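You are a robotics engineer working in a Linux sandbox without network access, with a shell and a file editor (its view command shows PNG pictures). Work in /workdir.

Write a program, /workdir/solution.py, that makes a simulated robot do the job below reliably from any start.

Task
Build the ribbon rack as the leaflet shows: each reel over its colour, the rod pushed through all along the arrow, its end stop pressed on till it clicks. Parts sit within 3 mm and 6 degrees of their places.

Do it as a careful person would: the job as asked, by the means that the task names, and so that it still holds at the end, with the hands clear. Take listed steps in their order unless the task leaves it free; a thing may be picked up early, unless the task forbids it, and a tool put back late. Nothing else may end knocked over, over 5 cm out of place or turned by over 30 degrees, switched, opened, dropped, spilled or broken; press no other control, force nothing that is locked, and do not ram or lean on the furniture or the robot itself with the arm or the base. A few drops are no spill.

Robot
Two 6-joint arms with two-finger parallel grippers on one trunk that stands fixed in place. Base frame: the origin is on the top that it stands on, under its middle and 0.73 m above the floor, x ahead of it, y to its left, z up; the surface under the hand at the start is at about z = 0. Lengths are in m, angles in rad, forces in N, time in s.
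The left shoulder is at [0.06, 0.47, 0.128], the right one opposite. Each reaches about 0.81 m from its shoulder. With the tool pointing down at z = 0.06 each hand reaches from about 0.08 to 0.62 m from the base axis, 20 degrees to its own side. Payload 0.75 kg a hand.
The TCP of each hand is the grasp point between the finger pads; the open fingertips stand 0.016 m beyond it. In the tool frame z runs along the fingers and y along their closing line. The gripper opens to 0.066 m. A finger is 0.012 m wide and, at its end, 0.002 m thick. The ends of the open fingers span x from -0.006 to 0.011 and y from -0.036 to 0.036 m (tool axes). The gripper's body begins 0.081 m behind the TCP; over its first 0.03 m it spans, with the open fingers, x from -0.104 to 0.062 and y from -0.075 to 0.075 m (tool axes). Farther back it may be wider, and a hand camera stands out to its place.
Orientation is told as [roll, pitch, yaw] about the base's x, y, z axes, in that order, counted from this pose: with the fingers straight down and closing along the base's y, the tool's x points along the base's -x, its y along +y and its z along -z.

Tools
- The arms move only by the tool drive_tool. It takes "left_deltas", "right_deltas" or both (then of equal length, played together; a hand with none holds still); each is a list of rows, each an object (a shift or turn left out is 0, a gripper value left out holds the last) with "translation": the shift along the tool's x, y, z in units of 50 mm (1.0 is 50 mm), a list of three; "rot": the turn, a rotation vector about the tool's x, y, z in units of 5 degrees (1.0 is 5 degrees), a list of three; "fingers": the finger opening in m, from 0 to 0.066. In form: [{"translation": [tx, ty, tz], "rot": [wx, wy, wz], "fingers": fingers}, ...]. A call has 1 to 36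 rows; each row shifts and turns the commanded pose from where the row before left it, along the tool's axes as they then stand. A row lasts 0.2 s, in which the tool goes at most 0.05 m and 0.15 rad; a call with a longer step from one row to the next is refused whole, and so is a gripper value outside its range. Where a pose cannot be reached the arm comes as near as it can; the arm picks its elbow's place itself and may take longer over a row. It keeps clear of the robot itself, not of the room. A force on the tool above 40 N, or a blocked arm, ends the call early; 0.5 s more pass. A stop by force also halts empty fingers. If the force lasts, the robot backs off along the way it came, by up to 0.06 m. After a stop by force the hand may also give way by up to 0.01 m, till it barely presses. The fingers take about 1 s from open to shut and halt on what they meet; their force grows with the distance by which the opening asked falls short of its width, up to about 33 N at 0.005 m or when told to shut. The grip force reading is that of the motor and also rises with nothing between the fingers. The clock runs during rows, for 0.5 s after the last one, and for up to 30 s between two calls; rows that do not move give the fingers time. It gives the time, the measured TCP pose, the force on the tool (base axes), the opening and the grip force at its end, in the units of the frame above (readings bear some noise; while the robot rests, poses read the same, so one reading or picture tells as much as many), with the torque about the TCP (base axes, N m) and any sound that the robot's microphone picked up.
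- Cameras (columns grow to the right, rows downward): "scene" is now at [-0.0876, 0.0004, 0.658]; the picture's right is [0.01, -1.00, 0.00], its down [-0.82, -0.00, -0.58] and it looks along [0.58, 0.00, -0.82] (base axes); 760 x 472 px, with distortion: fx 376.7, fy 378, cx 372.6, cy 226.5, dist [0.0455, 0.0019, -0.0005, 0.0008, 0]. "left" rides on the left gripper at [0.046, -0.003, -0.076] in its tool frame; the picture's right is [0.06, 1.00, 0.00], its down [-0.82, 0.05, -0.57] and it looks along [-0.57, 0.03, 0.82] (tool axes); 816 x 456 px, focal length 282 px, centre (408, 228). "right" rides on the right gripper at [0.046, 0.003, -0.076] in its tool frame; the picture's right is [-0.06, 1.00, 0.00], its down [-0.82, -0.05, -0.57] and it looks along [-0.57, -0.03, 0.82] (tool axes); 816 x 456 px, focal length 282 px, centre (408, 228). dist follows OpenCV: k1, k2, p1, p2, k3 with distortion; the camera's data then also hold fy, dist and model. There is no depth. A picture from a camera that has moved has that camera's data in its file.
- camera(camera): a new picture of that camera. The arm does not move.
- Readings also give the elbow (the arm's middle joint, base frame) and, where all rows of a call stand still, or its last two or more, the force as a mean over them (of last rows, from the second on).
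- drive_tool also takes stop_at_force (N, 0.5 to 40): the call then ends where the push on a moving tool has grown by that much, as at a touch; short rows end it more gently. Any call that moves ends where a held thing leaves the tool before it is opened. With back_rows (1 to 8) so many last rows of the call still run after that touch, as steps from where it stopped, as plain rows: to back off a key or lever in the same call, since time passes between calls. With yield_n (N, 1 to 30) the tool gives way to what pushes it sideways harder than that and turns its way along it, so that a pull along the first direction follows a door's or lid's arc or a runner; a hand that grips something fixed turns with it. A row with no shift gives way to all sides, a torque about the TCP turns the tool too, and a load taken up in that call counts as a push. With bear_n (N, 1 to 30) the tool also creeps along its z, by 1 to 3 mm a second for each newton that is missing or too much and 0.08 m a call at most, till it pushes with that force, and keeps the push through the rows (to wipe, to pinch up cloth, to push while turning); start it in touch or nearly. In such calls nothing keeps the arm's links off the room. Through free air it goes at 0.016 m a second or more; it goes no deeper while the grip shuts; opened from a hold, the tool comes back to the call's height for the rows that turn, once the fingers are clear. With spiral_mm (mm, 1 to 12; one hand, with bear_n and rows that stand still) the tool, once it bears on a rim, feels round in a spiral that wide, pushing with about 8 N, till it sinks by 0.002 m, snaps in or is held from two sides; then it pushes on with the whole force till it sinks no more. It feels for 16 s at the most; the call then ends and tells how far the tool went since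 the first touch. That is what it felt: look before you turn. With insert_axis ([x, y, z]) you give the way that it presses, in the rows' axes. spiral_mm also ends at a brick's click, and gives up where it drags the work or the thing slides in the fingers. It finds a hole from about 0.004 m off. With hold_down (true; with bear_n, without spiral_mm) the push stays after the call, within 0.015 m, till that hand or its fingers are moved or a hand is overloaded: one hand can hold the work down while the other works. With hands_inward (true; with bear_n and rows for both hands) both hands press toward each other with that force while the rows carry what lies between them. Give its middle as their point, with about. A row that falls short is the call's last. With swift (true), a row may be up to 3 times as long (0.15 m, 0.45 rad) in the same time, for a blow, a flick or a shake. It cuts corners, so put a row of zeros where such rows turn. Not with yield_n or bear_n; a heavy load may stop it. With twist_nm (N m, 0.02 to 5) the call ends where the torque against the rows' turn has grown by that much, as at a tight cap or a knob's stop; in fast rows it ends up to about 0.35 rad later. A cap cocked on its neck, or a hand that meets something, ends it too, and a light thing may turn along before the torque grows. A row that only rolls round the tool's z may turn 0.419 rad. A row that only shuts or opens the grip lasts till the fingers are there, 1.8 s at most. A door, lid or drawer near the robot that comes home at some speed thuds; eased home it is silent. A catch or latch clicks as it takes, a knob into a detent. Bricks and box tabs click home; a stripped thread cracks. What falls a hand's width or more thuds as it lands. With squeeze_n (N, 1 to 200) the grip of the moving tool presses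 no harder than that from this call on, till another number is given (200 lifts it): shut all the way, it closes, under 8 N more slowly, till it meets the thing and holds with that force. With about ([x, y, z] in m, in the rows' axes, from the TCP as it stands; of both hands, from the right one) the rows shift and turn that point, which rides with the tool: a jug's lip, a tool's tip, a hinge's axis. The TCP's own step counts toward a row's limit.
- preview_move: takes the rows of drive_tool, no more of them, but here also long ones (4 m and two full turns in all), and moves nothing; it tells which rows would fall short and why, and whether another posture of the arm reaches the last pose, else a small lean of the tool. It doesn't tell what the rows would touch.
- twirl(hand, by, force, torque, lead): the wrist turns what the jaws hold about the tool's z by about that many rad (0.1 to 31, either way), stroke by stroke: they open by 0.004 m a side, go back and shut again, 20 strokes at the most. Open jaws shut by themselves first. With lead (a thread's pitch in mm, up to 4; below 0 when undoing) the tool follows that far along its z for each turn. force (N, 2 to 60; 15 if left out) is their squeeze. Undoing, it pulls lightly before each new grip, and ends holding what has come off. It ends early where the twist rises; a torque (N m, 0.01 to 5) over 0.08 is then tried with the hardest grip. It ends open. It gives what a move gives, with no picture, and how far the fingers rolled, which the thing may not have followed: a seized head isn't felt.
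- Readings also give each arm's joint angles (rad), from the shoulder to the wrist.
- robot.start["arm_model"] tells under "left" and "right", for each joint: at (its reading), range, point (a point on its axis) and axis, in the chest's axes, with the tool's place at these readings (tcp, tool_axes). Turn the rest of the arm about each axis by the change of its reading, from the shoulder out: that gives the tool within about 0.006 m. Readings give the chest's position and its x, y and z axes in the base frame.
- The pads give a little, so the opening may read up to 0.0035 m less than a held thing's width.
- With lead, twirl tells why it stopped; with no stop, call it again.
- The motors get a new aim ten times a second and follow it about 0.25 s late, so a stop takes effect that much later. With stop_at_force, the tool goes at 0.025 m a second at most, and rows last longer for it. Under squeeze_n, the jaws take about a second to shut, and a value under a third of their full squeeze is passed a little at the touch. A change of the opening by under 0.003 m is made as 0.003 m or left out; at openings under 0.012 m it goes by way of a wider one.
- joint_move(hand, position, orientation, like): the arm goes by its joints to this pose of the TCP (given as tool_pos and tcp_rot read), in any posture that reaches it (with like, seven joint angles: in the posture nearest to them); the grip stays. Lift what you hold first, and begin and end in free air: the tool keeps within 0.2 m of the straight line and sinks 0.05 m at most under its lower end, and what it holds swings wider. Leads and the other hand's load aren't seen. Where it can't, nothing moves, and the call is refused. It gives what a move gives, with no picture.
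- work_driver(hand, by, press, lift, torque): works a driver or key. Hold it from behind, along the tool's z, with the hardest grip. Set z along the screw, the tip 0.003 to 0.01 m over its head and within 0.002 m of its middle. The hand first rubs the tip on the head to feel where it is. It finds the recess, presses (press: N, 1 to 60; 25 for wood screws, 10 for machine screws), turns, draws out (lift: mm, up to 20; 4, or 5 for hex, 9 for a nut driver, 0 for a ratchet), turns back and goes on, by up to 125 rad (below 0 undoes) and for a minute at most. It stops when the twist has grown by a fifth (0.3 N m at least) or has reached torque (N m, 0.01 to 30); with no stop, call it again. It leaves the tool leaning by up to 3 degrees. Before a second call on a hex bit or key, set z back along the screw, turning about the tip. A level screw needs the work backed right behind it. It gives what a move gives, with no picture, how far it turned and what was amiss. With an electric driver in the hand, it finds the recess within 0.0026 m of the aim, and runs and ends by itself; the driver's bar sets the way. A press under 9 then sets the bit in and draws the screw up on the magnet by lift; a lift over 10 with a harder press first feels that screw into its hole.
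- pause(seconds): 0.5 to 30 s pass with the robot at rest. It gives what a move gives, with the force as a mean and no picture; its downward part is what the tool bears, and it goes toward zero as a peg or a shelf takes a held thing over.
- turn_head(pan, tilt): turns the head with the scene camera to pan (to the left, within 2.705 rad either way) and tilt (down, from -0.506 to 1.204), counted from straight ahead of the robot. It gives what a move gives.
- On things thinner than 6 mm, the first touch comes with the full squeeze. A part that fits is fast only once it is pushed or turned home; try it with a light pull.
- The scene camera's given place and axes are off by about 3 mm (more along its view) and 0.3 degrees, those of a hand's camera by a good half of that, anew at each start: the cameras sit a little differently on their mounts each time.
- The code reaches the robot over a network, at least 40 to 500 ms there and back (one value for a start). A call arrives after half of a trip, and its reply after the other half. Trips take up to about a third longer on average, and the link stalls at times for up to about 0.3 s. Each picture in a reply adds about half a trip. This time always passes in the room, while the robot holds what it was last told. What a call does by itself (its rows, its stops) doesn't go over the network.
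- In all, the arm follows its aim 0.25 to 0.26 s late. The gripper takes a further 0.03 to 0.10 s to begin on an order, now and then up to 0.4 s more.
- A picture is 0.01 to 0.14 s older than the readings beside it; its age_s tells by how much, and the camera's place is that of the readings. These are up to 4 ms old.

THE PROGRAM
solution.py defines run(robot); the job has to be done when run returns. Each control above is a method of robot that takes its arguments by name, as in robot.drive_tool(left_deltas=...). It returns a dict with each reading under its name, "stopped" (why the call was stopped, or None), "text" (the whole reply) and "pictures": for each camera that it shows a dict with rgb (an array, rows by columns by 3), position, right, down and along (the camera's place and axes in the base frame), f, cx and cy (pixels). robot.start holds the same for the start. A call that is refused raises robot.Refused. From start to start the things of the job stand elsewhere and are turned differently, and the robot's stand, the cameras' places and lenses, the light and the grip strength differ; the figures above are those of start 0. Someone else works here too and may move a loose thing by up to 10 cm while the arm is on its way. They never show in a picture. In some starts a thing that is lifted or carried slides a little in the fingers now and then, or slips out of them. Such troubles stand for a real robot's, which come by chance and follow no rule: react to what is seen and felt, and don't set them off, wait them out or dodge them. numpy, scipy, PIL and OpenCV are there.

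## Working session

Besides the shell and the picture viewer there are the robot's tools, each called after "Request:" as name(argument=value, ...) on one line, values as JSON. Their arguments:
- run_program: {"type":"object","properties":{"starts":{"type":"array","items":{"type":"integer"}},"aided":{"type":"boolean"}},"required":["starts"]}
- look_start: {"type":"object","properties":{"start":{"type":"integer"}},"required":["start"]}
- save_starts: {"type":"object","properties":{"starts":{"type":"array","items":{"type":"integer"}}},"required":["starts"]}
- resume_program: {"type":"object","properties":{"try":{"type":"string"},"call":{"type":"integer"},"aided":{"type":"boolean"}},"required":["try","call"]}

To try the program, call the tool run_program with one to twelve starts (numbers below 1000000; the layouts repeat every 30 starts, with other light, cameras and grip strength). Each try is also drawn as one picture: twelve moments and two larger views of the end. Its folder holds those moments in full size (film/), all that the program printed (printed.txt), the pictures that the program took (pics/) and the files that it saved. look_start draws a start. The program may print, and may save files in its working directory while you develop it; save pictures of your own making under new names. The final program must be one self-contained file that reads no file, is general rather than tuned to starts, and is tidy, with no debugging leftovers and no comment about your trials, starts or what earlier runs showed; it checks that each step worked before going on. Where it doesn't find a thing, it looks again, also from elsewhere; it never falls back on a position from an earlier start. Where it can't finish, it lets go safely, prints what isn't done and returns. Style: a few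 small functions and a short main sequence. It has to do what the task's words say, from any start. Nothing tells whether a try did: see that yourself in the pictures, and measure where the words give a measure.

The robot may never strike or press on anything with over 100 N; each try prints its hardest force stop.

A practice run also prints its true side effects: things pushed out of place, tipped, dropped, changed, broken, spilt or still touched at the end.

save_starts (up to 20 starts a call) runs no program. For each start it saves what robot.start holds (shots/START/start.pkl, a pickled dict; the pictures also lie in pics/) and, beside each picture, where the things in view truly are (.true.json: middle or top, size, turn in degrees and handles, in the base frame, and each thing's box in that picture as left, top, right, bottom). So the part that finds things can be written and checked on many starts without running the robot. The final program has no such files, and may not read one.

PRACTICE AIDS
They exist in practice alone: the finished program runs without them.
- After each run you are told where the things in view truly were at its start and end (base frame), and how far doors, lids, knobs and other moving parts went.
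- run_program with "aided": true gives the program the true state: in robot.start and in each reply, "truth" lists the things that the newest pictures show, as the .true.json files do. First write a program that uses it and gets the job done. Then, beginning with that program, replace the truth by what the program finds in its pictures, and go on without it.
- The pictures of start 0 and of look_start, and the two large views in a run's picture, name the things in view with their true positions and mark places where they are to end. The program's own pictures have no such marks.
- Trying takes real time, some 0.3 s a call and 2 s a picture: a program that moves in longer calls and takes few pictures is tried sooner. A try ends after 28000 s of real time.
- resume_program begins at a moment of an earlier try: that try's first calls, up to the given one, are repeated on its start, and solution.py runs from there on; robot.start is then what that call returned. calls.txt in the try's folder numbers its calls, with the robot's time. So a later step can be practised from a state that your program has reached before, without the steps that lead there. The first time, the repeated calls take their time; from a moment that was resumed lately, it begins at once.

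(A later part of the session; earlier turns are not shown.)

```bash
cd /workdir; cat src/30_vision.py src/40_arm.py
```

```text
# ---------------------------------------------------------------- fitting outlines to pictures

def tone(rgb):
    """Log brightness and log chroma: their steps do not depend on exposure or colour cast."""
    r, g, b = np.moveaxis(np.log(rgb + 10.0), -1, 0)
    return np.stack([(r + g + b) * 0.15, r - g, (r + g) * 0.4 - b * 0.8], -1)


class View:
    """A picture without lens distortion, and the pose of its camera."""

    def __init__(self, picture):
        rgb, self.f = picture['rgb'], picture['f']
        self.centre = np.array([picture['cx'], picture['cy']]) - 0.5
        if 'dist' in picture:
            lens, plain = (np.array([[self.f, 0, self.centre[0]], [0, fy, self.centre[1]], [0, 0, 1]])
                           for fy in (picture['fy'], self.f))
            rgb = cv2.undistort(rgb, lens, np.array(picture['dist']), None, plain)
        self.rgb = cv2.GaussianBlur(np.float32(rgb), (0, 0), 0.7)
        self.size = np.array(rgb.shape[1::-1])
        self.pose = shift(*picture['position'])
        axes = np.c_[picture['right'], picture['down'], picture['along']]
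        self.pose[:3, :3] = Rotation.from_matrix(axes).as_matrix()
        self.slopes = None

    def project(self, points):
        local = apply(inv(self.pose), points)
        return self.centre + self.f * local[..., :2] / np.maximum(local[..., 2:], 0.005), local[..., 2]

    def rays(self, pixels):
        return np.c_[(pixels - self.centre) / self.f, np.ones(len(pixels))] @ self.pose[:3, :3].T

    def on_level(self, pixels, height):
        rays, eye = self.rays(pixels), self.pose[:3, 3]
        return eye + rays * ((height - eye[2]) / np.minimum(rays[:, 2:], -1e-3))

    def sample(self, pixels):
        return cv2.remap(self.rgb, np.float32(pixels), None, cv2.INTER_LINEAR, borderMode=cv2.BORDER_REPLICATE)

    def cast(self, bodies, pixels):
        """Depth, body index, solid index and colour that the models give at these pixels."""
        rays, count = self.rays(pixels), len(pixels)
        depth, body, solid = np.full(count, np.inf), np.full(count, -1), np.zeros(count, int)
        colour = np.tile(np.array(TABLE, float), (count, 1))
        for index, b in enumerate(bodies):
            d, s = b.shape.cast(apply(inv(b.pose), self.pose[:3, 3]), rays @ b.pose[:3, :3])
            hit = d < depth
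            depth[hit], body[hit], solid[hit], colour[hit] = d[hit], index, s[hit], b.shape.colours[s[hit]]
        return depth, body, solid, colour


class Outline:
    """Points on the visible outlines of some bodies, with the step in tone that each should show."""

    def __init__(self, view, bodies, others, spacing):
        ends, owners = [], []
        for index, b in enumerate(bodies):
            e, s = b.shape.silhouette(apply(inv(b.pose), view.pose[:3, 3]))
            ends.append(apply(b.pose, e))
            owners.append(np.c_[np.full(len(s), index), s])
        ends, owners = np.vstack(ends), np.vstack(owners)
        pixels, depth = view.project(ends)
        depth = np.maximum(depth, 0.02)
        run = pixels[:, 1] - pixels[:, 0]
        length = np.minimum(norm(run, axis=1), 2000) + 1e-6
        total = np.cumsum(length)
        along = np.arange(spacing / 2, total[-1], spacing)
        edge = np.searchsorted(total, along)
        part = 1 - (total[edge] - along) / length[edge]
        part = part * depth[edge, 0] / (part * depth[edge, 0] + (1 - part) * depth[edge, 1])
        points = ends[edge, 0] + part[:, None] * (ends[edge, 1] - ends[edge, 0])
        pixels, depth = view.project(points)
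        keep = (depth > 0.02) & (pixels > 3).all(1) & (pixels < view.size - 4).all(1)
        points, pixels, depth, edge = points[keep], pixels[keep], depth[keep], edge[keep]
        run = view.project(points + 1e-3 * (ends[edge, 1] - ends[edge, 0]))[0] - pixels
        normals = np.c_[run[:, 1], -run[:, 0]] / (norm(run, axis=1, keepdims=True) + 1e-12)
        sides = [view.cast(bodies + others, pixels + side * normals) for side in (-1.0, 1.0)]
        own = [(body == owners[edge, 0]) & (solid == owners[edge, 1]) for _, body, solid, _ in sides]
        behind = np.where(own[0], sides[1][0], sides[0][0]) > depth - 2 * MM
        steps = tone(sides[1][3]) - tone(sides[0][3])
        keep = (own[0] != own[1]) & behind & (norm(steps, axis=1) > 0.1)
        self.points, self.normals, self.steps = points[keep], normals[keep], steps[keep]
        self.owners = owners[edge][keep]

    def responses(self, view, reach):
        """How well each place along each point's normal looks like its edge."""
        offsets = np.arange(-reach - 2, reach + 3)
        across = view.project(self.points)[0][:, None] + offsets[:, None] * self.normals[:, None]
        tangents = (self.normals[:, ::-1] * (1.3, -1.3))[:, None]
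        rgb = sum(view.sample(across + k * tangents) for k in (-1, 0, 1)) / 3
        tones = tone(rgb)
        step = tones[:, 4:] - tones[:, :-4]
        size, wanted = norm(step, axis=2) + 1e-6, norm(self.steps, axis=1, keepdims=True)
        likeness = np.maximum((step * self.steps[:, None]).sum(2) / size / wanted, 0)
        strength = np.minimum(size / np.minimum(0.5 * wanted, 0.3), 1) * likeness ** 1.5
        slope = norm(rgb[:, 3:-1] - rgb[:, 1:-3], axis=2)
        before, here, after = slope[:, :-2], slope[:, 1:-1], slope[:, 2:]
        peak = (here >= before) & (here > after)
        fraction = 0.5 * (before - after) / np.minimum(before - 2 * here + after, -1e-6)
        return offsets[3:-3] + np.clip(fraction, -0.5, 0.5), strength[:, 1:-1] * peak

    def matches(self, view, within=1.3):
        """For each point, from 0 to 1, how clearly its edge lies where the model has it."""
        if not len(self.points):
            return np.zeros(0)
        offsets, strength = self.responses(view, 4)
        return (strength * (abs(offsets) < within)).max(1)


def pixel_rates(view, points, pivot):
    """Motion of the points' pixels for each unit of a twist about the pivot."""
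    rates = []
    for axis, unit in enumerate([1e-5] * 3 + [0.01] * 3):
        motion = pivot @ from_twist(np.eye(6)[axis] * unit) @ inv(pivot)
        rates.append((view.project(apply(motion, points))[0] - view.project(points)[0]) / unit)
    return np.stack(rates, -1)


def move_bodies(bodies, pivot, twist):
    motion = pivot @ from_twist(twist) @ inv(pivot)
    for b in bodies:
        b.pose = motion @ b.pose
    return motion


def refine(view, bodies, others, pivot, slack, reaches, twist=None, spacing=4):
    """Moves the bodies as one onto their edges in the picture; returns the twist about the pivot."""
    twist = np.zeros(6) if twist is None else twist
    prior = 1 / np.square(slack)
    for reach in reaches:
        outline = Outline(view, bodies, others, spacing)
        if len(outline.points) < 8:
            break
        offsets, strength = outline.responses(view, int(2 * reach) + 2)
        rates = np.einsum('ni,nij->nj', outline.normals, pixel_rates(view, outline.points, pivot @ from_twist(twist)))
        step, rows = np.zeros(6), np.arange(len(rates))
        for width in np.geomspace(reach, max(reach / 3, 0.6), 5):
            miss = offsets - (rates @ step)[:, None]
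            weight = strength ** 2 / (1 + (miss / width) ** 2) ** 2
            best = weight.argmax(1)
            weighted = rates.T * weight[rows, best] / (0.5 + width ** 2)
            step = np.linalg.solve(weighted @ rates + np.diag(prior), weighted @ offsets[rows, best] - prior * twist)
        move_bodies(bodies, pivot @ from_twist(twist), step)
        twist = to_twist(from_twist(twist) @ from_twist(step))
    return twist


def coarse_scores(view, outline, pivot, twists):
    """How well the outline lies on the picture's edges after each of many twists."""
    if view.slopes is None:
        tones = np.float32(tone(cv2.GaussianBlur(view.rgb, (0, 0), 1.6)))
        view.slopes = [cv2.Sobel(tones, cv2.CV_32F, dx, 1 - dx, scale=0.125) for dx in (1, 0)]
    local = apply(inv(pivot), outline.points)
    turned = np.einsum('kij,nj->kni', Rotation.from_rotvec(twists[:, 3:], degrees=True).as_matrix(), local)
    pixels = np.float32(view.project(apply(pivot, turned + twists[:, None, :3]))[0])
    slope = sum(cv2.remap(s, pixels, None, cv2.INTER_LINEAR) * np.float32(n)[:, None]
                for s, n in zip(view.slopes, outline.normals.T))
    wanted = norm(outline.steps, axis=1)
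    along = np.einsum('kni,ni->kn', slope, np.float32(outline.steps / wanted[:, None]))
    likeness = np.maximum(along, 0) / (np.sqrt(np.einsum('kni,kni->kn', slope, slope)) + 1e-6)
    return (np.clip(along / np.minimum(0.12 * wanted, 0.07), 0, 1) * likeness ** 2).mean(1)


def agreement(view, bodies, others):
    """Share of the bodies' outline that the picture bears out, and the number of points that it rests on."""
    matches = Outline(view, bodies, others, 3).matches(view)
    return (matches.mean() if len(matches) > 7 else 0.0), len(matches)


def fit(view, bodies, others, pivot, slack, wide=True):
    """Fits the bodies within about twice the slack (three shifts, three turns about the pivot)."""
    slack, poses, seeds = np.array(slack, float), [b.pose for b in bodies], [np.zeros(6)]
    if wide:
        seeds += likely_twists(view, bodies, others, pivot, slack)
    results = []
    for seed in seeds:
        move_bodies(bodies, pivot, seed)
        twist = refine(view, bodies, others, pivot, slack, (5, 3, 1.5), seed)
        share, count = agreement(view, bodies, others)
        results.append((share * (1 - 0.01 * np.sum(np.square(twist / slack))), share, count, twist))
        for b, pose in zip(bodies, poses):
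            b.pose = pose
    _, share, count, twist = max(results, key=lambda result: result[0])
    move_bodies(bodies, pivot, twist)
    return share, count, twist


def likely_twists(view, bodies, others, pivot, slack, wanted=3):
    """Starting points for a fit, from a random search that narrows round its best finds."""
    outline, random = Outline(view, bodies, others, 4), np.random.default_rng(0)
    if len(outline.points) < 8:
        return []
    pick = random.permutation(len(outline.points))[:160]
    outline.points, outline.normals, outline.steps = outline.points[pick], outline.normals[pick], outline.steps[pick]
    twists = random.normal(size=(3000, 6)) * slack
    for spread in (0.3, 0.15, 0.08, 0):
        scores = coarse_scores(view, outline, pivot, twists) - 0.002 * np.square(twists / slack).sum(1)
        best = twists[np.argsort(-scores)[:40]]
        twists = np.vstack([best, np.repeat(best, 25, 0) + random.normal(size=(1000, 6)) * slack * spread])
    rates, found = pixel_rates(view, outline.points, pivot), []
    for twist in best:
        if all(norm(rates @ (twist - other), axis=1).mean() > 5 for other in found):
            found.append(twist)
    return found[:wanted]


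# ---------------------------------------------------------------- the arms

DOWN = turn(y=180)
JOINT_LIMITS = np.array([(-170, 170), (-88, 78), (-99, 163), (-170, 170), (12, 123), (-171, 171)])
PLAY = np.array([(0.35, 0.5, 0.9, 0.35, 0.45, 0.4), (0, 2.5, 0.3, 0, 0, 0)])  # degrees, and more for each metre of reach
SAG = np.array([(0, -0.4, 0.5, 0, 0, 0), (0, 2.9, -0.3, 0, 0, 0)])
HAND_CORNERS = np.array([(x, y, -60) for x in (-20, 20) for y in (-52, 52)] + [(-63, 0, -160)]) * MM
RUN_UP = np.array([0.3, 0.8, 0.5, 0.5, 0.5, 0.5])


class Trouble(Exception):
    """A step did not work out."""


class Arm:
    """One arm as its motors read it: kinematics, the pose last commanded (aim) and the lag of its joints."""

    def __init__(self, robot, side):
        self.robot, self.side, self.sign = robot, side, 1 if side == 'left' else -1
        model = robot.start['arm_model'][side]
        points = np.array([model['point'][i] for i in (1, 3, 5)] + [model['tcp']])
        self.shoulder = points[0] + robot.start['chest position']
        self.links = norm(np.diff(points, axis=0), axis=1)
        self.take(robot.start)
        self.aim, self.goal, self.sag = self.reading, self.reading, np.zeros(6)

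    def take(self, reply):
        self.reply, self.opening = reply, reply[self.side + '_gripper_width']
        self.force = np.array(reply[self.side + '_contact_force'])
        self.reading = shift(*reply[self.side + '_tool_pos'])
        self.reading[:3, :3] = Rotation.from_euler('xyz', reply[self.side + '_tcp_rot']).as_matrix() @ DOWN[:3, :3]

    @property
    def joints(self):
        return self.inverse(self.reading)

    def forward(self, q):
        upper, fore, hand = self.links
        return (shift(*self.shoulder) @ turn(z=q[0]) @ turn(y=q[1]) @ shift(z=upper) @ turn(y=q[2]) @ shift(z=fore)
                @ turn(z=q[3]) @ turn(y=q[4]) @ turn(z=q[5]) @ shift(z=hand))

    def inverse(self, pose):
        upper, fore, hand = self.links
        x, y, z = wrist = pose[:3, 3] - hand * pose[:3, 2] - self.shoulder
        elbow = np.arccos(np.clip((wrist @ wrist - upper ** 2 - fore ** 2) / (2 * upper * fore), -1, 1))
        lean = np.arctan2(np.hypot(x, y), z) - np.arctan2(fore * np.sin(elbow), upper + fore * np.cos(elbow))
        q = np.degrees([np.arctan2(y, x), lean, elbow])
        rest = (turn(z=q[0]) @ turn(y=q[1] + q[2])).T @ pose
        angles = np.arctan2(rest[1, 2], rest[0, 2]), np.arccos(min(rest[2, 2], 1)), np.arctan2(rest[2, 1], -rest[2, 0])
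        return np.concatenate([q, np.degrees(angles)])

    def room(self, pose):
        """Degrees left to the nearest end of a joint, or steps of 2 mm to the full stretch; below zero is out of reach."""
        q, wrist = self.inverse(pose), pose[:3, 3] - self.links[2] * pose[:3, 2] - self.shoulder
        stretch = (0.993 * self.links[:2].sum() - norm(wrist)) / (2 * MM)
        return min((q - JOINT_LIMITS[:, 0]).min(), (JOINT_LIMITS[:, 1] - q).min(), stretch)

    def clearance(self, pose):
        """Steps of 2 mm between the hand and the foot of its arm or the trunk."""
        corners = apply(pose, HAND_CORNERS)
        to_foot = norm(corners[:, :2] - self.shoulder[:2], axis=1) - 0.15 + 0.32 * corners[:, 2]
        return min(to_foot.min(), norm(corners[:, :2], axis=1).min() - 0.08) / (2 * MM)

    def reaches(self, pose):
        """Asks the robot whether it can come down to this pose, and go a little nearer to its shoulder."""
        inward = (self.shoulder - pose[:3, 3]) * (1, 1, 0)
        line = self.line(self.aim, step(z=100) @ pose, 1)
        aims = [line[len(line) // 2], line[-1], shift(*4 * MM * inward / norm(inward)) @ pose]
        return 'fall short' not in self.robot.preview_move(**{self.side + '_deltas': self.rows(aims)})['text']

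    def rows(self, aims):
        steps = [between(a, b) for a, b in zip([self.aim] + aims, aims)]
        return [{'translation': (s[:3] / 0.05).tolist(), 'rot': (s[3:] / 5).tolist()} for s in steps]

    def play_out(self, aims, **options):
        """Commands these poses, one a row."""
        for first in range(0, len(aims), 36):
            part = aims[first:first + 36]
            self.take(self.robot.drive_tool(**{self.side + '_deltas': self.rows(part)}, **options))
            self.aim = part[-1]
            if self.reply['stopped'] or 'out of reach' in self.reply['text']:
                self.aim = self.goal = self.reading
                note(self.reply['text'][:300])  # dev
                raise Trouble(f"the {self.side} arm was stopped: {self.reply['stopped'] or 'out of reach'}")

    def line(self, start, goal, pace):
        """Poses on a straight line; the tool turns the way round that the joints allow."""
        first, last = self.inverse(start), self.inverse(goal)
        swing = max(norm(between(start, goal)[3:]), abs(last[5] - first[5]) + abs(last[0] - first[0]))
        count = int(max(norm(goal[:3, 3] - start[:3, 3]) / pace, swing / 5.5)) + 1
        poses = []
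        for part in np.arange(1, count + 1) / count:
            pose = self.forward(first + part * (last - first))
            pose[:3, 3] = start[:3, 3] + part * (goal[:3, 3] - start[:3, 3])
            poses.append(pose)
        return poses

    def joint_path(self, poses, pace):
        line = poses[:1]
        for goal in poses[1:]:
            if self.room(goal) < -2:
                raise Trouble(f'the {self.side} arm cannot reach {goal[:3, 3].round(3)}')
            line += self.line(line[-1], goal, pace)
        return np.array([self.inverse(pose) for pose in line])

    def follow(self, path, **options):
        """Leads the joints along a path, each aimed ahead by its sag and by the play that friction gives it."""
        lag, aims = path[0] - self.inverse(self.aim), []
        for before, q in zip(path, path[1:]):
            most = np.minimum(8 * abs(q - before), 1)
            reach = 1, norm(self.forward(q)[:2, 3] - self.shoulder[:2])
            lag += np.clip(self.sag + reach @ (SAG - np.sign(q - before) * PLAY / 2) - lag, -most, most)
            aims.append(self.forward(q - lag))
        self.goal = self.forward(path[-1])
        self.play_out(aims, **options)

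    def run_up(self, goal, onward, gain):
        """Backs off, comes to the goal with each joint moving the way that leads onward, and learns from the miss."""
        q, now = self.inverse(goal), self.joints
        back = q - np.where(self.inverse(onward) > q, RUN_UP, -RUN_UP)
        steps = int(abs(back - now).max() / 0.8) + 2
        self.follow(np.vstack([np.linspace(now, back, steps + 1), np.linspace(back, q, 7)]))
        self.sag += gain * np.clip(self.joints - q, -0.6, 0.6)

    def grip(self, opening, **options):
        """Sets the fingers' opening in mm."""
        if opening == 0 or abs(opening * MM - self.opening) > 2 * MM:
            self.take(self.robot.drive_tool(**{self.side + '_deltas': [{'fingers': min(opening, 66) * MM}]}, **options))
```

```bash
cd /workdir; cat src/50_hand.py src/60_handling.py src/70_steps.py src/75_rod.py
```

```text
# ---------------------------------------------------------------- the hands, steered by their cameras

FIRST_LOOK, NEXT_LOOK = (8, 8, 7, 3, 3, 3), (1.5, 1.5, 1.5, 0.7, 0.7, 0.7)
CLEAR = 0.105


class Lost(Trouble):
    """A thing is not where it was thought to be."""


class Hand(Arm):
    """An arm that knows from its pictures how far its tool truly lies from where it is read."""

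    def __init__(self, robot, side, world):
        super().__init__(robot, side)
        self.world, self.load, self.hold = world, None, None
        self.offset, self.skew = np.zeros(3), np.eye(3)
        self.mount = inv(self.reading) @ View(robot.start['pictures'][side]).pose
        self.eye = self.mount

    @property
    def pose(self):
        pose = shift(*self.reading[:3, 3] + self.offset)
        pose[:3, :3] = self.skew @ self.reading[:3, :3]
        return pose

    def as_read(self, pose):
        read = shift(*pose[:3, 3] - self.offset)
        read[:3, :3] = self.skew.T @ pose[:3, :3]
        return read

    def carrying(self, pose):
        """Where the tool has to be for its load to have this pose."""
        return pose @ inv(self.hold)

    def raised(self, pose):
        """This tool pose, lifted till fingers and load pass over all things."""
        lowest = pose[2, 3] - 20 * MM
        if self.load:
            lowest = min(lowest, apply(pose @ self.hold, self.load.shape.corners)[:, 2].min())
        return shift(z=max(CLEAR - lowest, 0)) @ pose

    def move(self, *goals, pace=0.025):
        self.follow(self.joint_path([self.reading] + [self.as_read(goal) for goal in goals], pace))

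    def fly(self, goal):
        self.move(self.raised(self.pose), self.raised(goal), goal, pace=0.03)
        self.sag *= 0.5

    def feel(self, *goals, pace=0.002, **options):
        """Goes on from the last goal where it may touch something."""
        self.follow(self.joint_path([self.goal] + [self.as_read(goal) for goal in goals], pace), **options)

    def sink(self, goal, pace=0.002):
        """Goes down to a goal, and aims up to 6 mm lower where the hand stays above it. Returns that allowance."""
        extra = 0
        for _ in range(3):
            self.feel(shift(z=-extra) @ goal, pace=pace)
            short = self.pose[2, 3] - goal[2, 3]
            if short < 1.2 * MM or extra > 5 * MM:
                break
            extra = min(extra + short, 6 * MM)
        return shift(z=-extra)

    def settle(self, goal, onward, within, about=np.eye(4), tries=8):
        """Comes to the goal again and again till a frame on the tool misses by less than given (mm, degrees)."""
        for attempt in range(tries):
            self.run_up(self.as_read(goal), self.as_read(onward), 0.7 / (1 + attempt / 4))
            miss = between(goal @ about, self.pose @ about)
            note('   settle', attempt, miss)  # dev
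            if (abs(miss) < in_metres(within) * (1 + attempt / 8)).all():
                return

    def park(self):
        self.fly(shift(0.3, 0.4 * self.sign, 0.26) @ DOWN)

    def picture(self):
        view = View(self.robot.camera(camera=self.side)['pictures'][self.side])
        self.reading = view.pose @ inv(self.mount)
        return self.place_view(view)

    def place_view(self, view):
        view.pose = self.pose @ self.eye
        if self.load:
            self.load.pose = self.pose @ self.hold
        return view

    def clutter(self, bodies):
        """What may hide these bodies or lie behind them."""
        middle = self.pose[:3, 3]
        near = [b for b in self.world if b not in bodies and norm(b.pose[:3, 3] - middle) < 0.25 + b.shape.radius]
        return near + finger_bodies(self.pose, self.opening)

    def calibrate(self):
        """Finds from the open fingertips how the camera sits on the hand."""
        view = self.picture()
        tips, roots = (finger_bodies(self.pose, self.opening, [kind]) for kind in (FINGERTIPS, FINGER_ROOTS))
        share, _, twist = fit(view, tips, roots, view.pose, in_metres((2, 2, 2, 0.2, 0.2, 0.2)))
        note('calibrate', share, twist)  # dev
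        if share > 0.4:
            self.eye = self.eye @ inv(from_twist(twist))

    def sight(self, support, slack=NEXT_LOOK):
        """Takes a picture and corrects the tool's pose by a support and the things on it."""
        view, bodies = self.picture(), [b for b in self.world if b.on is support]
        for slack in dict.fromkeys((slack, FIRST_LOOK)):
            copies = [Body(b.name, b.shape, b.pose) for b in bodies]
            share, count, twist = fit(view, copies, self.clutter(bodies), self.pose, in_metres(slack), wide=slack[0] > 2)
            note('  sight', self.side, support.name, share, count, twist)  # dev
            if share > 0.3 and count > 40:
                pose = self.pose @ inv(from_twist(twist))
                self.offset, self.skew = pose[:3, 3] - self.reading[:3, 3], pose[:3, :3] @ self.reading[:3, :3].T
                return self.place_view(view)
        shot(self, view, 'lost')  # dev
        raise Lost(f'the {support.name} is not where it was')

    def measure(self, view, body, slack, least=0.3):
        """Corrects a body's pose. The slack counts in the body's axes; a load turns about the fingers."""
        before = body.pose
        pivot = before @ shift(*inv(self.hold)[:3, 3]) if body is self.load else before
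        share, count, twist = fit(view, [body], self.clutter([body]), pivot, in_metres(slack), wide=max(slack) > 2)
        note('  measure', self.side, body.name, share, count, twist)  # dev
        if share < least:
            body.pose = before
        if body is self.load:
            self.hold = inv(self.pose) @ body.pose
        return share >= least


# ---------------------------------------------------------------- picking and placing

FLIPS = np.eye(4), turn(z=180)
BETWEEN_PADS = 1, 0, 1, 0, 1, 0
ENOUGH_ROOM = 16


def lean(pitch):
    """A tool that closes along y and points down and, by the pitch, along x; its camera is on the side of -x."""
    return turn(y=-pitch) @ DOWN


Way = namedtuple('Way', 'cost grip width taken_as put_as')


def worth(hand, way):
    """The least room that a way of moving a part leaves the arm, less the way's own cost."""
    poses = [hand.as_read(shift(z=z) @ pose @ way.grip) for pose in (way.taken_as, way.put_as) for z in (0, 0.095)]
    return min(*map(hand.room, poses), *map(hand.clearance, poses), ENOUGH_ROOM) - way.cost


def best_way(hand, ways):
    for way in sorted(ways, key=lambda way: -worth(hand, way))[:20]:
        hand.grip(way.width + 16)
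        if all(hand.reaches(hand.as_read(pose @ way.grip)) for pose in (way.taken_as, way.put_as)):
            note(' WAY', hand.side, worth(hand, way), way.cost, way.width, hand.inverse(way.taken_as @ way.grip).round().tolist(), hand.inverse(way.put_as @ way.grip).round().tolist())  # dev
            return way
        note(' refused', worth(hand, way))  # dev
    raise Trouble(f'the {hand.side} arm finds no way to reach a part and its place')


def pick(hand, part, way, gap=12, clear=32):
    """Comes down on a part from so far (mm) above its grip, takes it and lifts it."""
    part.pose, grip, width = way.taken_as, way.grip, way.width
    hand.grip(width + 24)
    hand.fly(step(z=clear + 25) @ part.pose @ grip)
    hand.sight(part.on, FIRST_LOOK)
    hand.move(step(z=clear + 5) @ part.pose @ grip)
    view = hand.sight(part.on)
    if not hand.measure(view, part, (1, 1, 0.3, 1, 1, 1)):
        shot(hand, view, 'missing')  # dev
        raise Lost(f'the {part.name} is not where it was')
    goal = part.pose @ grip
    hand.grip(width + gap)
    hand.settle(step(z=clear) @ goal, goal, (2, 1.5, 3, 1, 1, 1), tries=4)
    hand.sink(goal, pace=0.005)
    note('  at part', between(part.pose, hand.pose @ inv(grip)))  # dev
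    hand.grip(0)
    if abs(hand.opening / MM - width + 1) > 3:
        raise Lost(f'the {part.name} was not gripped')
    hand.load, hand.hold, part.on = part, from_twist(between(hand.pose, goal) * BETWEEN_PADS) @ inv(grip), None
    note('  hold', hand.opening * 1000, between(inv(grip), hand.hold))  # dev
    hand.feel(step(z=15) @ hand.pose, pace=0.004)
    hand.move(hand.raised(hand.pose))


def let_go(hand, support, opening):
    part, hand.load = hand.load, None
    hand.grip(opening)
    part.on = support
    hand.feel(step(z=12) @ hand.pose, pace=0.003)
    hand.move(step(z=30) @ hand.pose)


def tilted(seat, corner, offset, tilt):
    """A pose off the seat by a shift (mm), and turned about a corner of the part."""
    return seat @ step(*np.add(corner, offset)) @ turn(*tilt) @ inv(step(*corner))


def insert(hand, base, seat, path, within, slip, short):
    """Leads the load along a path into its seat, again and again till it stops no more than so short (mm) of its end."""
    part = hand.load
    hand.fly(hand.carrying(step(z=25) @ path[0]))
    hand.measure(hand.sight(base, FIRST_LOOK), part, slip)
    for attempt in range(6):
        hand.move(hand.carrying(step(z=4) @ path[0]), pace=0.008)
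        view = hand.sight(base)
        hand.measure(view, part, slip)
        shot(hand, view, 'above')  # dev
        hand.settle(hand.carrying(path[0]), hand.carrying(path[1]), within, hand.hold)
        lower = hand.sink(hand.carrying(path[1]))
        if path[2:]:
            hand.feel(*[lower @ hand.carrying(pose) for pose in path[2:]])
        view = hand.sight(base)
        hand.measure(view, part, slip)
        shot(hand, view, 'in')  # dev
        note(' INSERT', part.name, attempt, between(seat, part.pose), hand.force)  # dev
        if part.pose[2, 3] < path[-1][2, 3] + short * MM:
            return
        hand.feel(step(z=15) @ hand.pose, pace=0.004)
    raise Trouble(f'the {part.name} does not go in')


def check_seated(hand, part, seat, slack):
    part.pose, support, part.on = seat, part.on, None
    view = hand.sight(support)
    seen, part.on = hand.measure(view, part, slack), support
    miss = between(seat, part.pose)
    note(' SEATED', part.name, seen, miss)  # dev
    shot(hand, view, 'seated')  # dev
    if not seen or norm(miss[:3]) > 3 * MM or norm(miss[3:]) > 5:
        raise Lost(f'the {part.name} does not sit right')
    part.pose = seat


# ---------------------------------------------------------------- dividers and reels

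def slot(base, x):
    return base.pose @ step(x, ROW, DECK - 12)


def cradle(base, x):
    return base.pose @ step(x, ROW, DECK + 29.3)


def divider_ways(pose, seat):
    grips = [(abs(pitch - 20) / 10, step(z=36) @ turn(z=90) @ lean(pitch), 12) for pitch in range(-30, 41, 10)]
    grips += [(9, step(z=36) @ lean(pitch), 46) for pitch in (-25, -10, 10, 25)]
    return [Way(*grip, pose @ a, seat @ b) for grip in grips for a in FLIPS for b in FLIPS]


def reel_ways(pose, seat):
    in_tray = pose[2, 3] < (DECK + 20) * MM
    return [Way(abs(pitch - 18) / 10 + abs(roll) / 30, step(0, -3, 20.5) @ turn(z=90) @ lean(pitch) @ step(-8, 0, -16), 24,
                pose @ a @ turn(x=roll), seat @ b)
            for pitch in range(2, 43, 8) for roll in ((-30, -15, 0) if in_tray else (0,)) for a in FLIPS for b in FLIPS]


def move_divider(hand, part, base, seat):
    way = best_way(hand, divider_ways(part.pose, seat))
    pick(hand, part, way, clear=45)
    path = [tilted(way.put_as, (6, 23, 0), offset, (-5 * k, 5 * k)) for *offset, k in
            ((-1, -3, 21, 1), (-1, -3, 9, 1), (1.5, 2, 7, 1), (1, 1.5, 4, 0.4), (0, 0, 1, 0))]
    insert(hand, base, way.put_as, path, (0.8, 1.5, 3.5, 1, 1, 0.8), (1, 0.5, 0.2, 1, 0.5, 0.5), 4.5)
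    let_go(hand, base, way.width + 12)
    check_seated(hand, part, way.put_as, (1, 0.3, 2, 1, 1, 1))


def move_reel(hand, part, base, seat):
    way = best_way(hand, reel_ways(part.pose, seat))
    pick(hand, part, way, gap=10, clear=15)
    path = [way.put_as @ step(z=z) for z in (52, 3.5)]
    insert(hand, base, way.put_as, path, (0.7, 2, 3, 9, 1, 1), (1, 0.5, 0.5, 0.01, 0.5, 0.5), 6)
    let_go(hand, base, 32)
    check_seated(hand, part, way.put_as, (1, 0.3, 2, 0.01, 1, 1))


def deliver(hands, part, base, seat, free_seats, ways, move):
    """Brings a part to its seat with one hand or, where none reaches both, by way of a free seat."""
    def value(plan):
        return min(max(worth(hand, way) for way in ways(a, b)) for hand, a, b in plan) - 7 * len(plan)
    plans = [[(hand, part.pose, seat)] for hand in hands]
    first, second = sorted(hands, key=lambda hand: norm(hand.shoulder - part.pose[:3, 3]))
    plan = max(plans + [[(first, part.pose, via), (second, via, seat)] for via in free_seats], key=value)
    note('PLAN', part.name, [(hand.side, round(max(worth(hand, way) for way in ways(a, b))), round((inv(base.pose) @ b)[0, 3] * 1000)) for hand, a, b in plan])  # dev
    for hand, _, goal in plan:
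        make_way(hands, hand)
        move(hand, part, base, goal)


def make_way(hands, worker):
    for hand in hands:
        if hand is not worker and hand.pose[1, 3] * hand.sign < 0.3:
            hand.park()


def from_the_right(base, places):
    return sorted(places, key=lambda x: slot(base, x)[1, 3])


def set_dividers(hands, base, dividers):
    places = from_the_right(base, SLOTS)
    for index, (x, part) in enumerate(zip(places, dividers)):
        deliver(hands, part, base, slot(base, x), [slot(base, via) for via in places[index + 1:]], divider_ways, move_divider)


def set_reels(hands, base, reels):
    places = from_the_right(base, reels)
    for index, x in enumerate(places):
        deliver(hands, reels[x], base, cradle(base, x), [cradle(base, via) for via in places[index + 1:]], reel_ways, move_reel)


# ---------------------------------------------------------------- rod and end stop

HEAD = -114.5


def rod_seat(base):
    return base.pose @ step(2.8, ROW, AXLE) @ turn(z=180)


def round_ways(pose, seat, at, width, pitches, rolls=(0, -15, 15, -30, 30, -42, 42)):
    """Grips across a round part that lies along x; about its own axis it may be taken at any angle."""
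    return [Way(abs(pitch - pitches[0]) / 8 + abs(roll) / 10, step(at) @ lean(pitch) @ step(z=-5), width, pose @ turn(x=roll), seat)
            for pitch in pitches for roll in rolls]
```

```bash
cd /workdir; cat dev.py; cat solution.py; cat full.py; ls runs | tail; ls runs/028_start19
```

```text
import glob, pickle, time, json, sys
for _f in sorted(glob.glob('/workdir/src/*.py')):
    exec(compile(open(_f).read(), _f, 'exec'), globals())
np.set_printoptions(precision=3, suppress=True, linewidth=170)
from mont import mont
def things(r):
    T = {}
    for t in r['truth']: T.setdefault(t['name'], []).append(t)
    return T
def flat(t): return shift(*t['centre'][:2]) @ turn(z=t['yaw'])
def tool_of(r, h):
    P = shift(*r[h+'_tool_pos']); P[:3,:3] = Rotation.from_euler('xyz', r[h+'_tcp_rot']).as_matrix() @ np.diag([-1.,1,-1]); return P
def mmdeg(t): return np.r_[t[:3]*1000, t[3:]].round(2)
def draw(view, bodies, others=(), s=1, spacing=3, raw=None):
    a = cv2.resize(np.uint8(view.rgb if raw is None else raw)[..., ::-1], None, fx=s, fy=s, interpolation=cv2.INTER_CUBIC)
    o = Outline(view, list(bodies), list(others), spacing); m = o.matches(view)
    for p, k in zip(view.project(o.points)[0], m):
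        cv2.circle(a, tuple(np.int32(((p+.5)*s-.5)*16)), 10 if s > 1 else 6, (0, 255, 0) if k > .5 else (0, 255, 255) if k > .2 else (0, 0, 255), -1, cv2.LINE_AA, 4)
    return a
def snap(robot, state, cam, name):
    c = robot.camera(camera=cam)
    pickle.dump({'pic': c['pictures'][cam], 'truth': c.get('truth'), 'r': {k: v for k, v in state.items() if k not in ('pictures',)}, 'cam': cam}, open('%s.pkl' % name, 'wb'))
    return c
def P(xyz, yaw=0, pitch=0, roll=0): return shift(*xyz) @ turn(z=yaw) @ turn(y=pitch) @ turn(x=roll) @ DOWN
def note(*a):
    out=[]
    for x in a:
        if isinstance(x, np.ndarray) and x.shape == (6,): out.append('['+' '.join('%.1f' % v for v in mmdeg(x))+']')
        elif isinstance(x, (float, np.floating)): out.append('%.2f' % x)
        else: out.append(str(x))
    print(*out)
COUNT=[0]
def shot(hand, view, name, bodies=None, s=1):
    bodies = bodies or [b for b in hand.world if norm(b.pose[:3,3]-hand.pose[:3,3])<.2+b.shape.radius]
    cv2.imwrite('d%03d_%s.jpg' % (COUNT[0], name), draw(view, bodies, hand.clutter(bodies), s=s)); print('  [d%03d_%s call %d]' % (COUNT[0], name, CALLS[0])); COUNT[0]+=1
def true_world(start):
    T = things(start); W = {}
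    W['base'] = Body('base', BASE, flat(T['rack base'][0]))
    c = np.array([t['centre'] for t in T['divider']]); m = c.mean(0); d = c[-1]-c[0]; yaw = np.degrees(np.arctan2(d[1], d[0]))
    W['divider tray'] = Body('divider tray', DIVIDER_TRAY, shift(*m[:2]) @ turn(z=yaw))
    for i in range(6): W['divider%d' % i] = Body('divider%d' % i, DIVIDER, W['divider tray'].pose @ shift((2.5-i)*.044, 0, .006))
    c = {k: np.array(T[k+' ribbon reel'][0]['centre']) for k in RIBBONS}; yaw = T['red ribbon reel'][0]['yaw']-90
    W['reel tray'] = Body('reel tray', REEL_TRAY, shift(*np.mean(list(c.values()), 0)[:2]) @ turn(z=yaw))
    for k in RIBBONS: W[k] = Body(k, REELS[k], shift(*c[k]) @ turn(z=yaw))
    t = T['reel rod'][0]; W['rod tray'] = Body('rod tray', ROD_TRAY, flat(t) @ turn(z=90)); W['rod'] = Body('rod', ROD, W['rod tray'].pose @ shift(z=.025))
    W['stop'] = Body('stop', STOP, W['rod tray'].pose @ shift(0, -.051, .016))
    W['bar'] = Body('bar', BAR, flat(T['guide bar'][0]))
    W['scale tray'] = Body('scale tray', SCALE_TRAY, flat(T['brass inch scale'][0])); W['scale'] = Body('scale', SCALE, W['scale tray'].pose @ shift(z=.004))
    for k, b in W.items():
        if k.startswith('divider'): b.on = W['divider tray']
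        if k in RIBBONS: b.on = W['reel tray']
        if k in ('rod', 'stop'): b.on = W['rod tray']
        if k == 'scale': b.on = W['scale tray']
    return W
LOG=[]
_take=Arm.take
def take(self, reply):
    _take(self, reply)
_play=Arm.play_out
def play_out(self, aims, **o):
    try: _play(self, aims, **o)
    finally:
        LOG.append(dict(side=self.side, t=self.reply['time'], aim=self.inverse(aims[-1]), q=self.joints, f=self.force, m=np.array(self.reply[self.side+'_torque']), n=len(aims)))
        if len(LOG) % 10 == 0: pickle.dump(LOG, open('log.pkl', 'wb'))
Arm.play_out=play_out
def truth_of(robot, name, near, cam='scene'):
    T = things(robot.camera(camera=cam)).get(name, [])
    return min(T, key=lambda t: norm(np.array(t['centre'])-near)) if T else None

CALLS=[0]
class Counted:
    def __init__(self, robot): self.r = robot; self.start = robot.start; self.Refused = robot.Refused
    def __getattr__(self, name):
        f = getattr(self.r, name)
        def g(**k):
            CALLS[0] += 1
            return f(**k)
        return g
def begin(robot):
    W = true_world(robot.start); world = list(W.values())
    hands = [Hand(robot, side, world) for side in ('left', 'right')]
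    for a in hands:
        p = [.3, .4*a.sign, .26]
        a.take(robot.joint_move(hand=a.side, position=p, orientation=[0, 0, 0])); a.aim = P(p)
        a.calibrate()
    return W, hands
def save(name, W, hands):
    r = hands[0].robot
    for h in hands: h.robot = None
    pickle.dump((W, hands, CALLS[0]), open(name + '.state', 'wb'))
    for h in hands: h.robot = r
    print('SAVED', name, 'after call', CALLS[0], 'time', max(h.reply['time'] for h in hands))
def load(path, robot):
    W, hands, CALLS[0] = pickle.load(open(path, 'rb'))
    for h in hands: h.robot = robot
    reshape(W)
    return W, hands

SIGHTS=[]
_sight=Hand.sight
def sight(self, support, *a, **k):
    v=_sight(self, support, *a, **k)
    SIGHTS.append((self.side, support.name, self.reading, self.pose, self.load and self.load.name)); pickle.dump(SIGHTS, open('sights.pkl','wb'))
    return v
Hand.sight=sight
def keep(hand, view, name):
    r=hand.robot; hand.robot=None
    pickle.dump((hand, view), open(name+'.view','wb')); hand.robot=r
def reshape(W):
    for k, b in W.items():
        b.shape = DIVIDER if k[:-1] == 'divider' else REELS[k] if k in REELS else globals()[k.upper().replace(' ', '_')]
import sys; sys.path.insert(0,'/workdir')
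from dev import *
def run(robot):
    robot = Counted(robot); t0 = time.time()
    W, hands = load('/workdir/runs/026_start19/reels.state', robot); base = W['base']; L, R = hands; rod = W['rod']
    seat = rod_seat(base)
    def observe(name):
        v = L.sight(base, FIRST_LOOK); R.place_view(R.picture()); 
        c = Body('rod', ROD, rod.pose); o = L.clutter([rod]) + finger_bodies(R.pose, R.opening)
        sh, n, tw = fit(v, [c], o, c.pose, in_metres((2,.3,4,.01,4,.1)))
        note('   SIDE', name, sh, n, between(seat, c.pose), 'own', between(seat, rod.pose)); cv2.imwrite('s_%s.jpg' % name, draw(v, [c], o))
    way = best_way(R, round_ways(rod.pose, seat @ step(-240), HEAD, 21.6, (30, 20, 40)))
    pick(R, rod, way, clear=25)
    L.grip(66); L.fly(base.pose @ step(90, -70, 110) @ turn(z=45) @ lean(35))
    R.fly(R.carrying(seat @ step(-200, 0, 60)))
    for k in range(3):
        v = R.picture(); R.measure(v, rod, (.5, .3, .5, .01, 4, .5)); shot(R, v, 'held'); observe('held%d' % k)
        print(things(robot.camera(camera='scene')).get('reel rod'), R.opening, R.reply['right_finger_force'], R.force)
        robot.pause(seconds=10)
import sys; sys.path.insert(0,'/workdir')
from dev import *
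def run(robot):
    robot = Counted(robot); t0 = time.time()
    W, hands = begin(robot); base = W['base']
    robot.camera(camera='scene')
    try:
        set_dividers(hands, base, [W['divider%d' % i] for i in range(6)])
        save('dividers', W, hands)
        set_reels(hands, base, {x: W[c] for c, x in CRADLES.items()})
        for h in hands: h.park()
        save('reels', W, hands)
    except Trouble as e: print('TROUBLE', e)
    print('real', time.time()-t0)
021_start0
022_start0
023_start0
024_start0
025_start10
025_start19
025_start29
026_start19
027_start19
028_start19
calls.txt
d000_missing.jpg
film
film.png
pics
printed.txt
sights.pkl
solution.py
```

View /workdir/runs/028_start19/d000_missing.jpg

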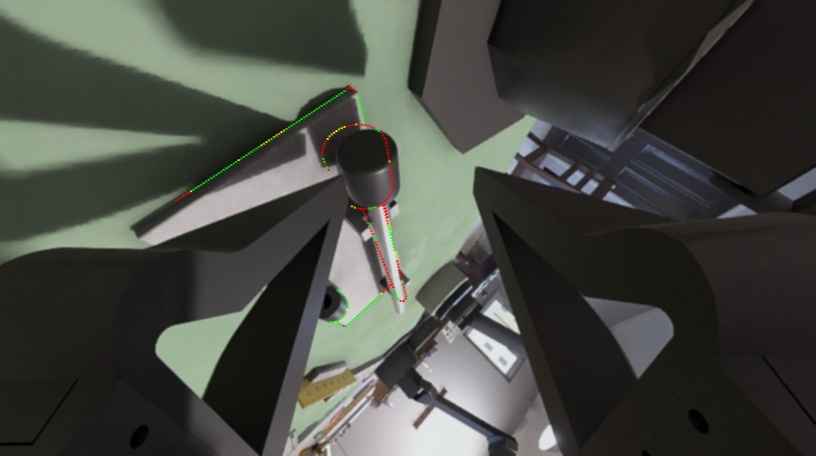

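View /workdir/runs/028_start19/film.png

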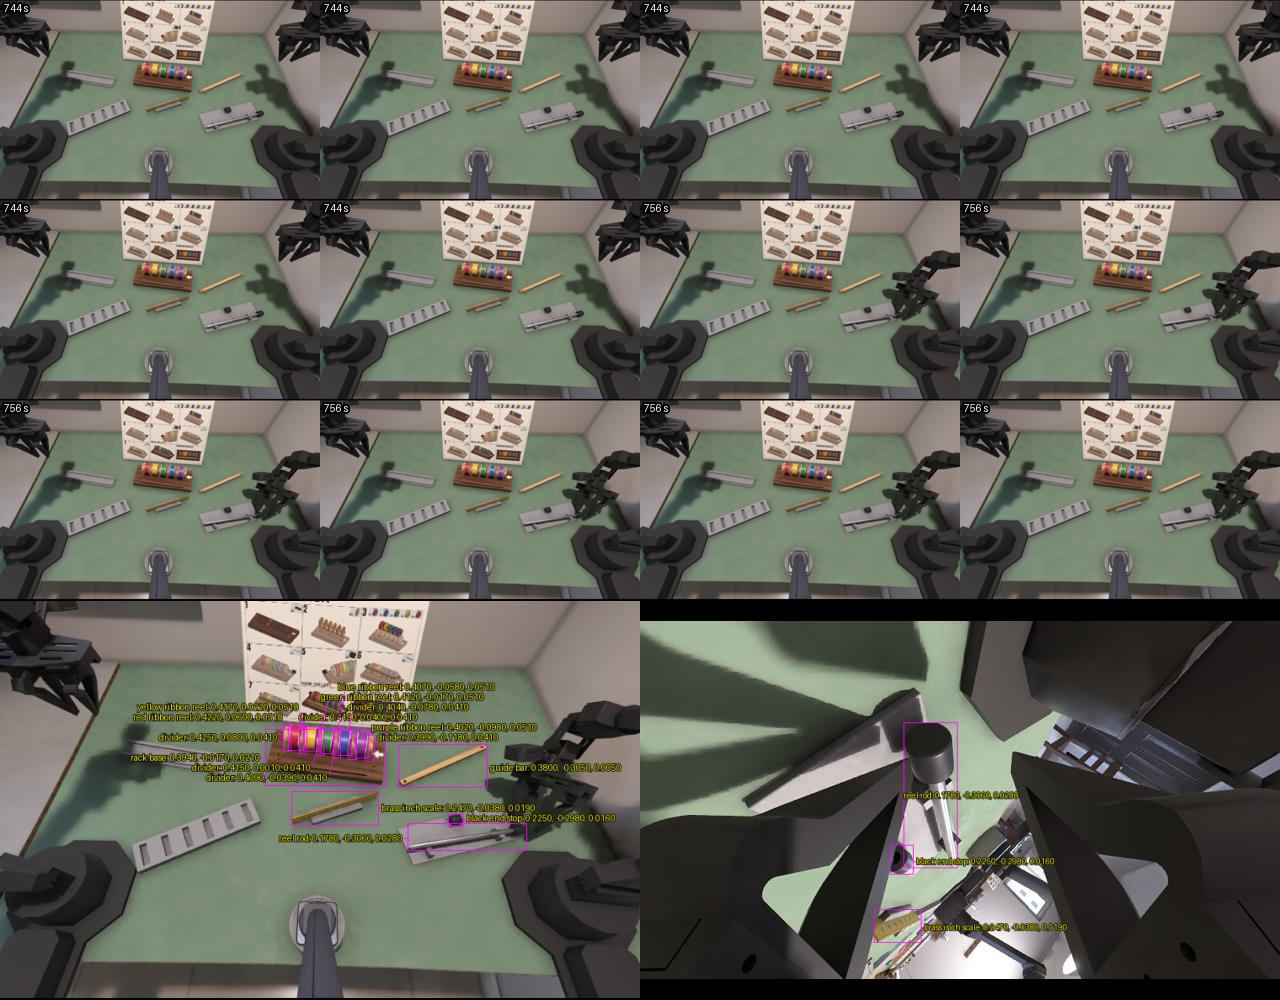

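```bash
cd /workdir; cat runs/028_start19/printed.txt | cut -c1-250; tail -20 runs/028_start19/calls.txt | cut -c1-200; ls runs/028_start19/pics | tail; cat mont.py; ls start0/pics
```

```text
 WAY right 11.80 4.20 21.60 [-4.0, 24.0, 122.0, 16.0, 82.0, -107.0] [-1.0, 12.0, 117.0, 38.0, 53.0, -108.0]
  sight right rod tray 0.64 256 [-14.3 1.6 0.4 1.8 -2.2 -2.6]
  sight right rod tray 0.40 271 [-0.1 -0.3 -1.2 -0.0 -0.1 0.3]
  measure right rod 0.21 135 [0.1 -0.1 0.0 0.0 0.2 -0.3]
  [d000_missing call 463]
Traceback (most recent call last):
  File "solution.py", line 13, in run
    pick(R, rod, way, clear=25)
    ~~~~^^^^^^^^^^^^^^^^^^^^^^^
  File "/workdir/src/60_handling.py", line 44, in pick
    raise Lost(f'the {part.name} is not where it was')
dev.Lost: the rod is not where it was
444 722.7 s drive_tool
445 725.5 s drive_tool
446 728.1 s drive_tool
447 730.6 s drive_tool
448 736.2 s drive_tool
449 736.3 s camera
450 737.9 s drive_tool
451 739.3 s drive_tool
452 740.2 s drive_tool
453 740.3 s camera
454 744.5 s drive_tool
455 745.6 s drive_tool
456 747.0 s drive_tool
457 747.1 s preview_move
458 747.2 s preview_move
459 748.1 s drive_tool
460 754.3 s drive_tool
461 754.4 s camera
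462 755.7 s drive_tool
463 755.8 s camera
511_right.json
511_right.png
513_right.json
513_right.png
import sys, cv2, pickle, numpy as np
def load(f):
    if f.endswith('.pkl'):
        d = pickle.load(open(f,'rb')); a = d['pic']['rgb'][..., ::-1]; cam = d.get('cam')
    else:
        a = cv2.imread(f); cam = 'scene' if 'scene' in f else 'h'
    return a
def mont(files, cols=2, scale=1.0, out='v/a.png', crop=None, rot=False):
    ims = []
    for f in files:
        a = load(f) if isinstance(f, str) else f
        if crop: a = a[crop[1]:crop[3], crop[0]:crop[2]]
        if rot: a = cv2.rotate(a, cv2.ROTATE_180)
        a = cv2.resize(a, None, fx=scale, fy=scale, interpolation=cv2.INTER_CUBIC if scale > 1 else cv2.INTER_AREA)
        if isinstance(f, str): cv2.putText(a, f.split('/')[-1][:-4], (3, 14), 0, 0.5, (0, 255, 255), 1)
        ims.append(a)
    H = max(a.shape[0] for a in ims); W = max(a.shape[1] for a in ims)
    R = -(-len(ims)//cols)
    m = np.zeros((R*H, cols*W, 3), np.uint8)
    for i, a in enumerate(ims):
        m[i//cols*H:i//cols*H+a.shape[0], i%cols*W:i%cols*W+a.shape[1]] = a
    cv2.imwrite(out, m)
if __name__ == '__main__':
    import argparse
    p = argparse.ArgumentParser(); p.add_argument('files', nargs='+'); p.add_argument('-c', type=int, default=2); p.add_argument('-s', type=float, default=1); p.add_argument('-o', default='v/a.png'); p.add_argument('-k', type=int, nargs=4); p.add_argument('-r', action='store_true')
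    a = p.parse_args(); mont(a.files, a.c, a.s, a.o, a.k, a.r)
000_left.json
000_left.png
000_right.json
000_right.png
000_scene.json
000_scene.png
```

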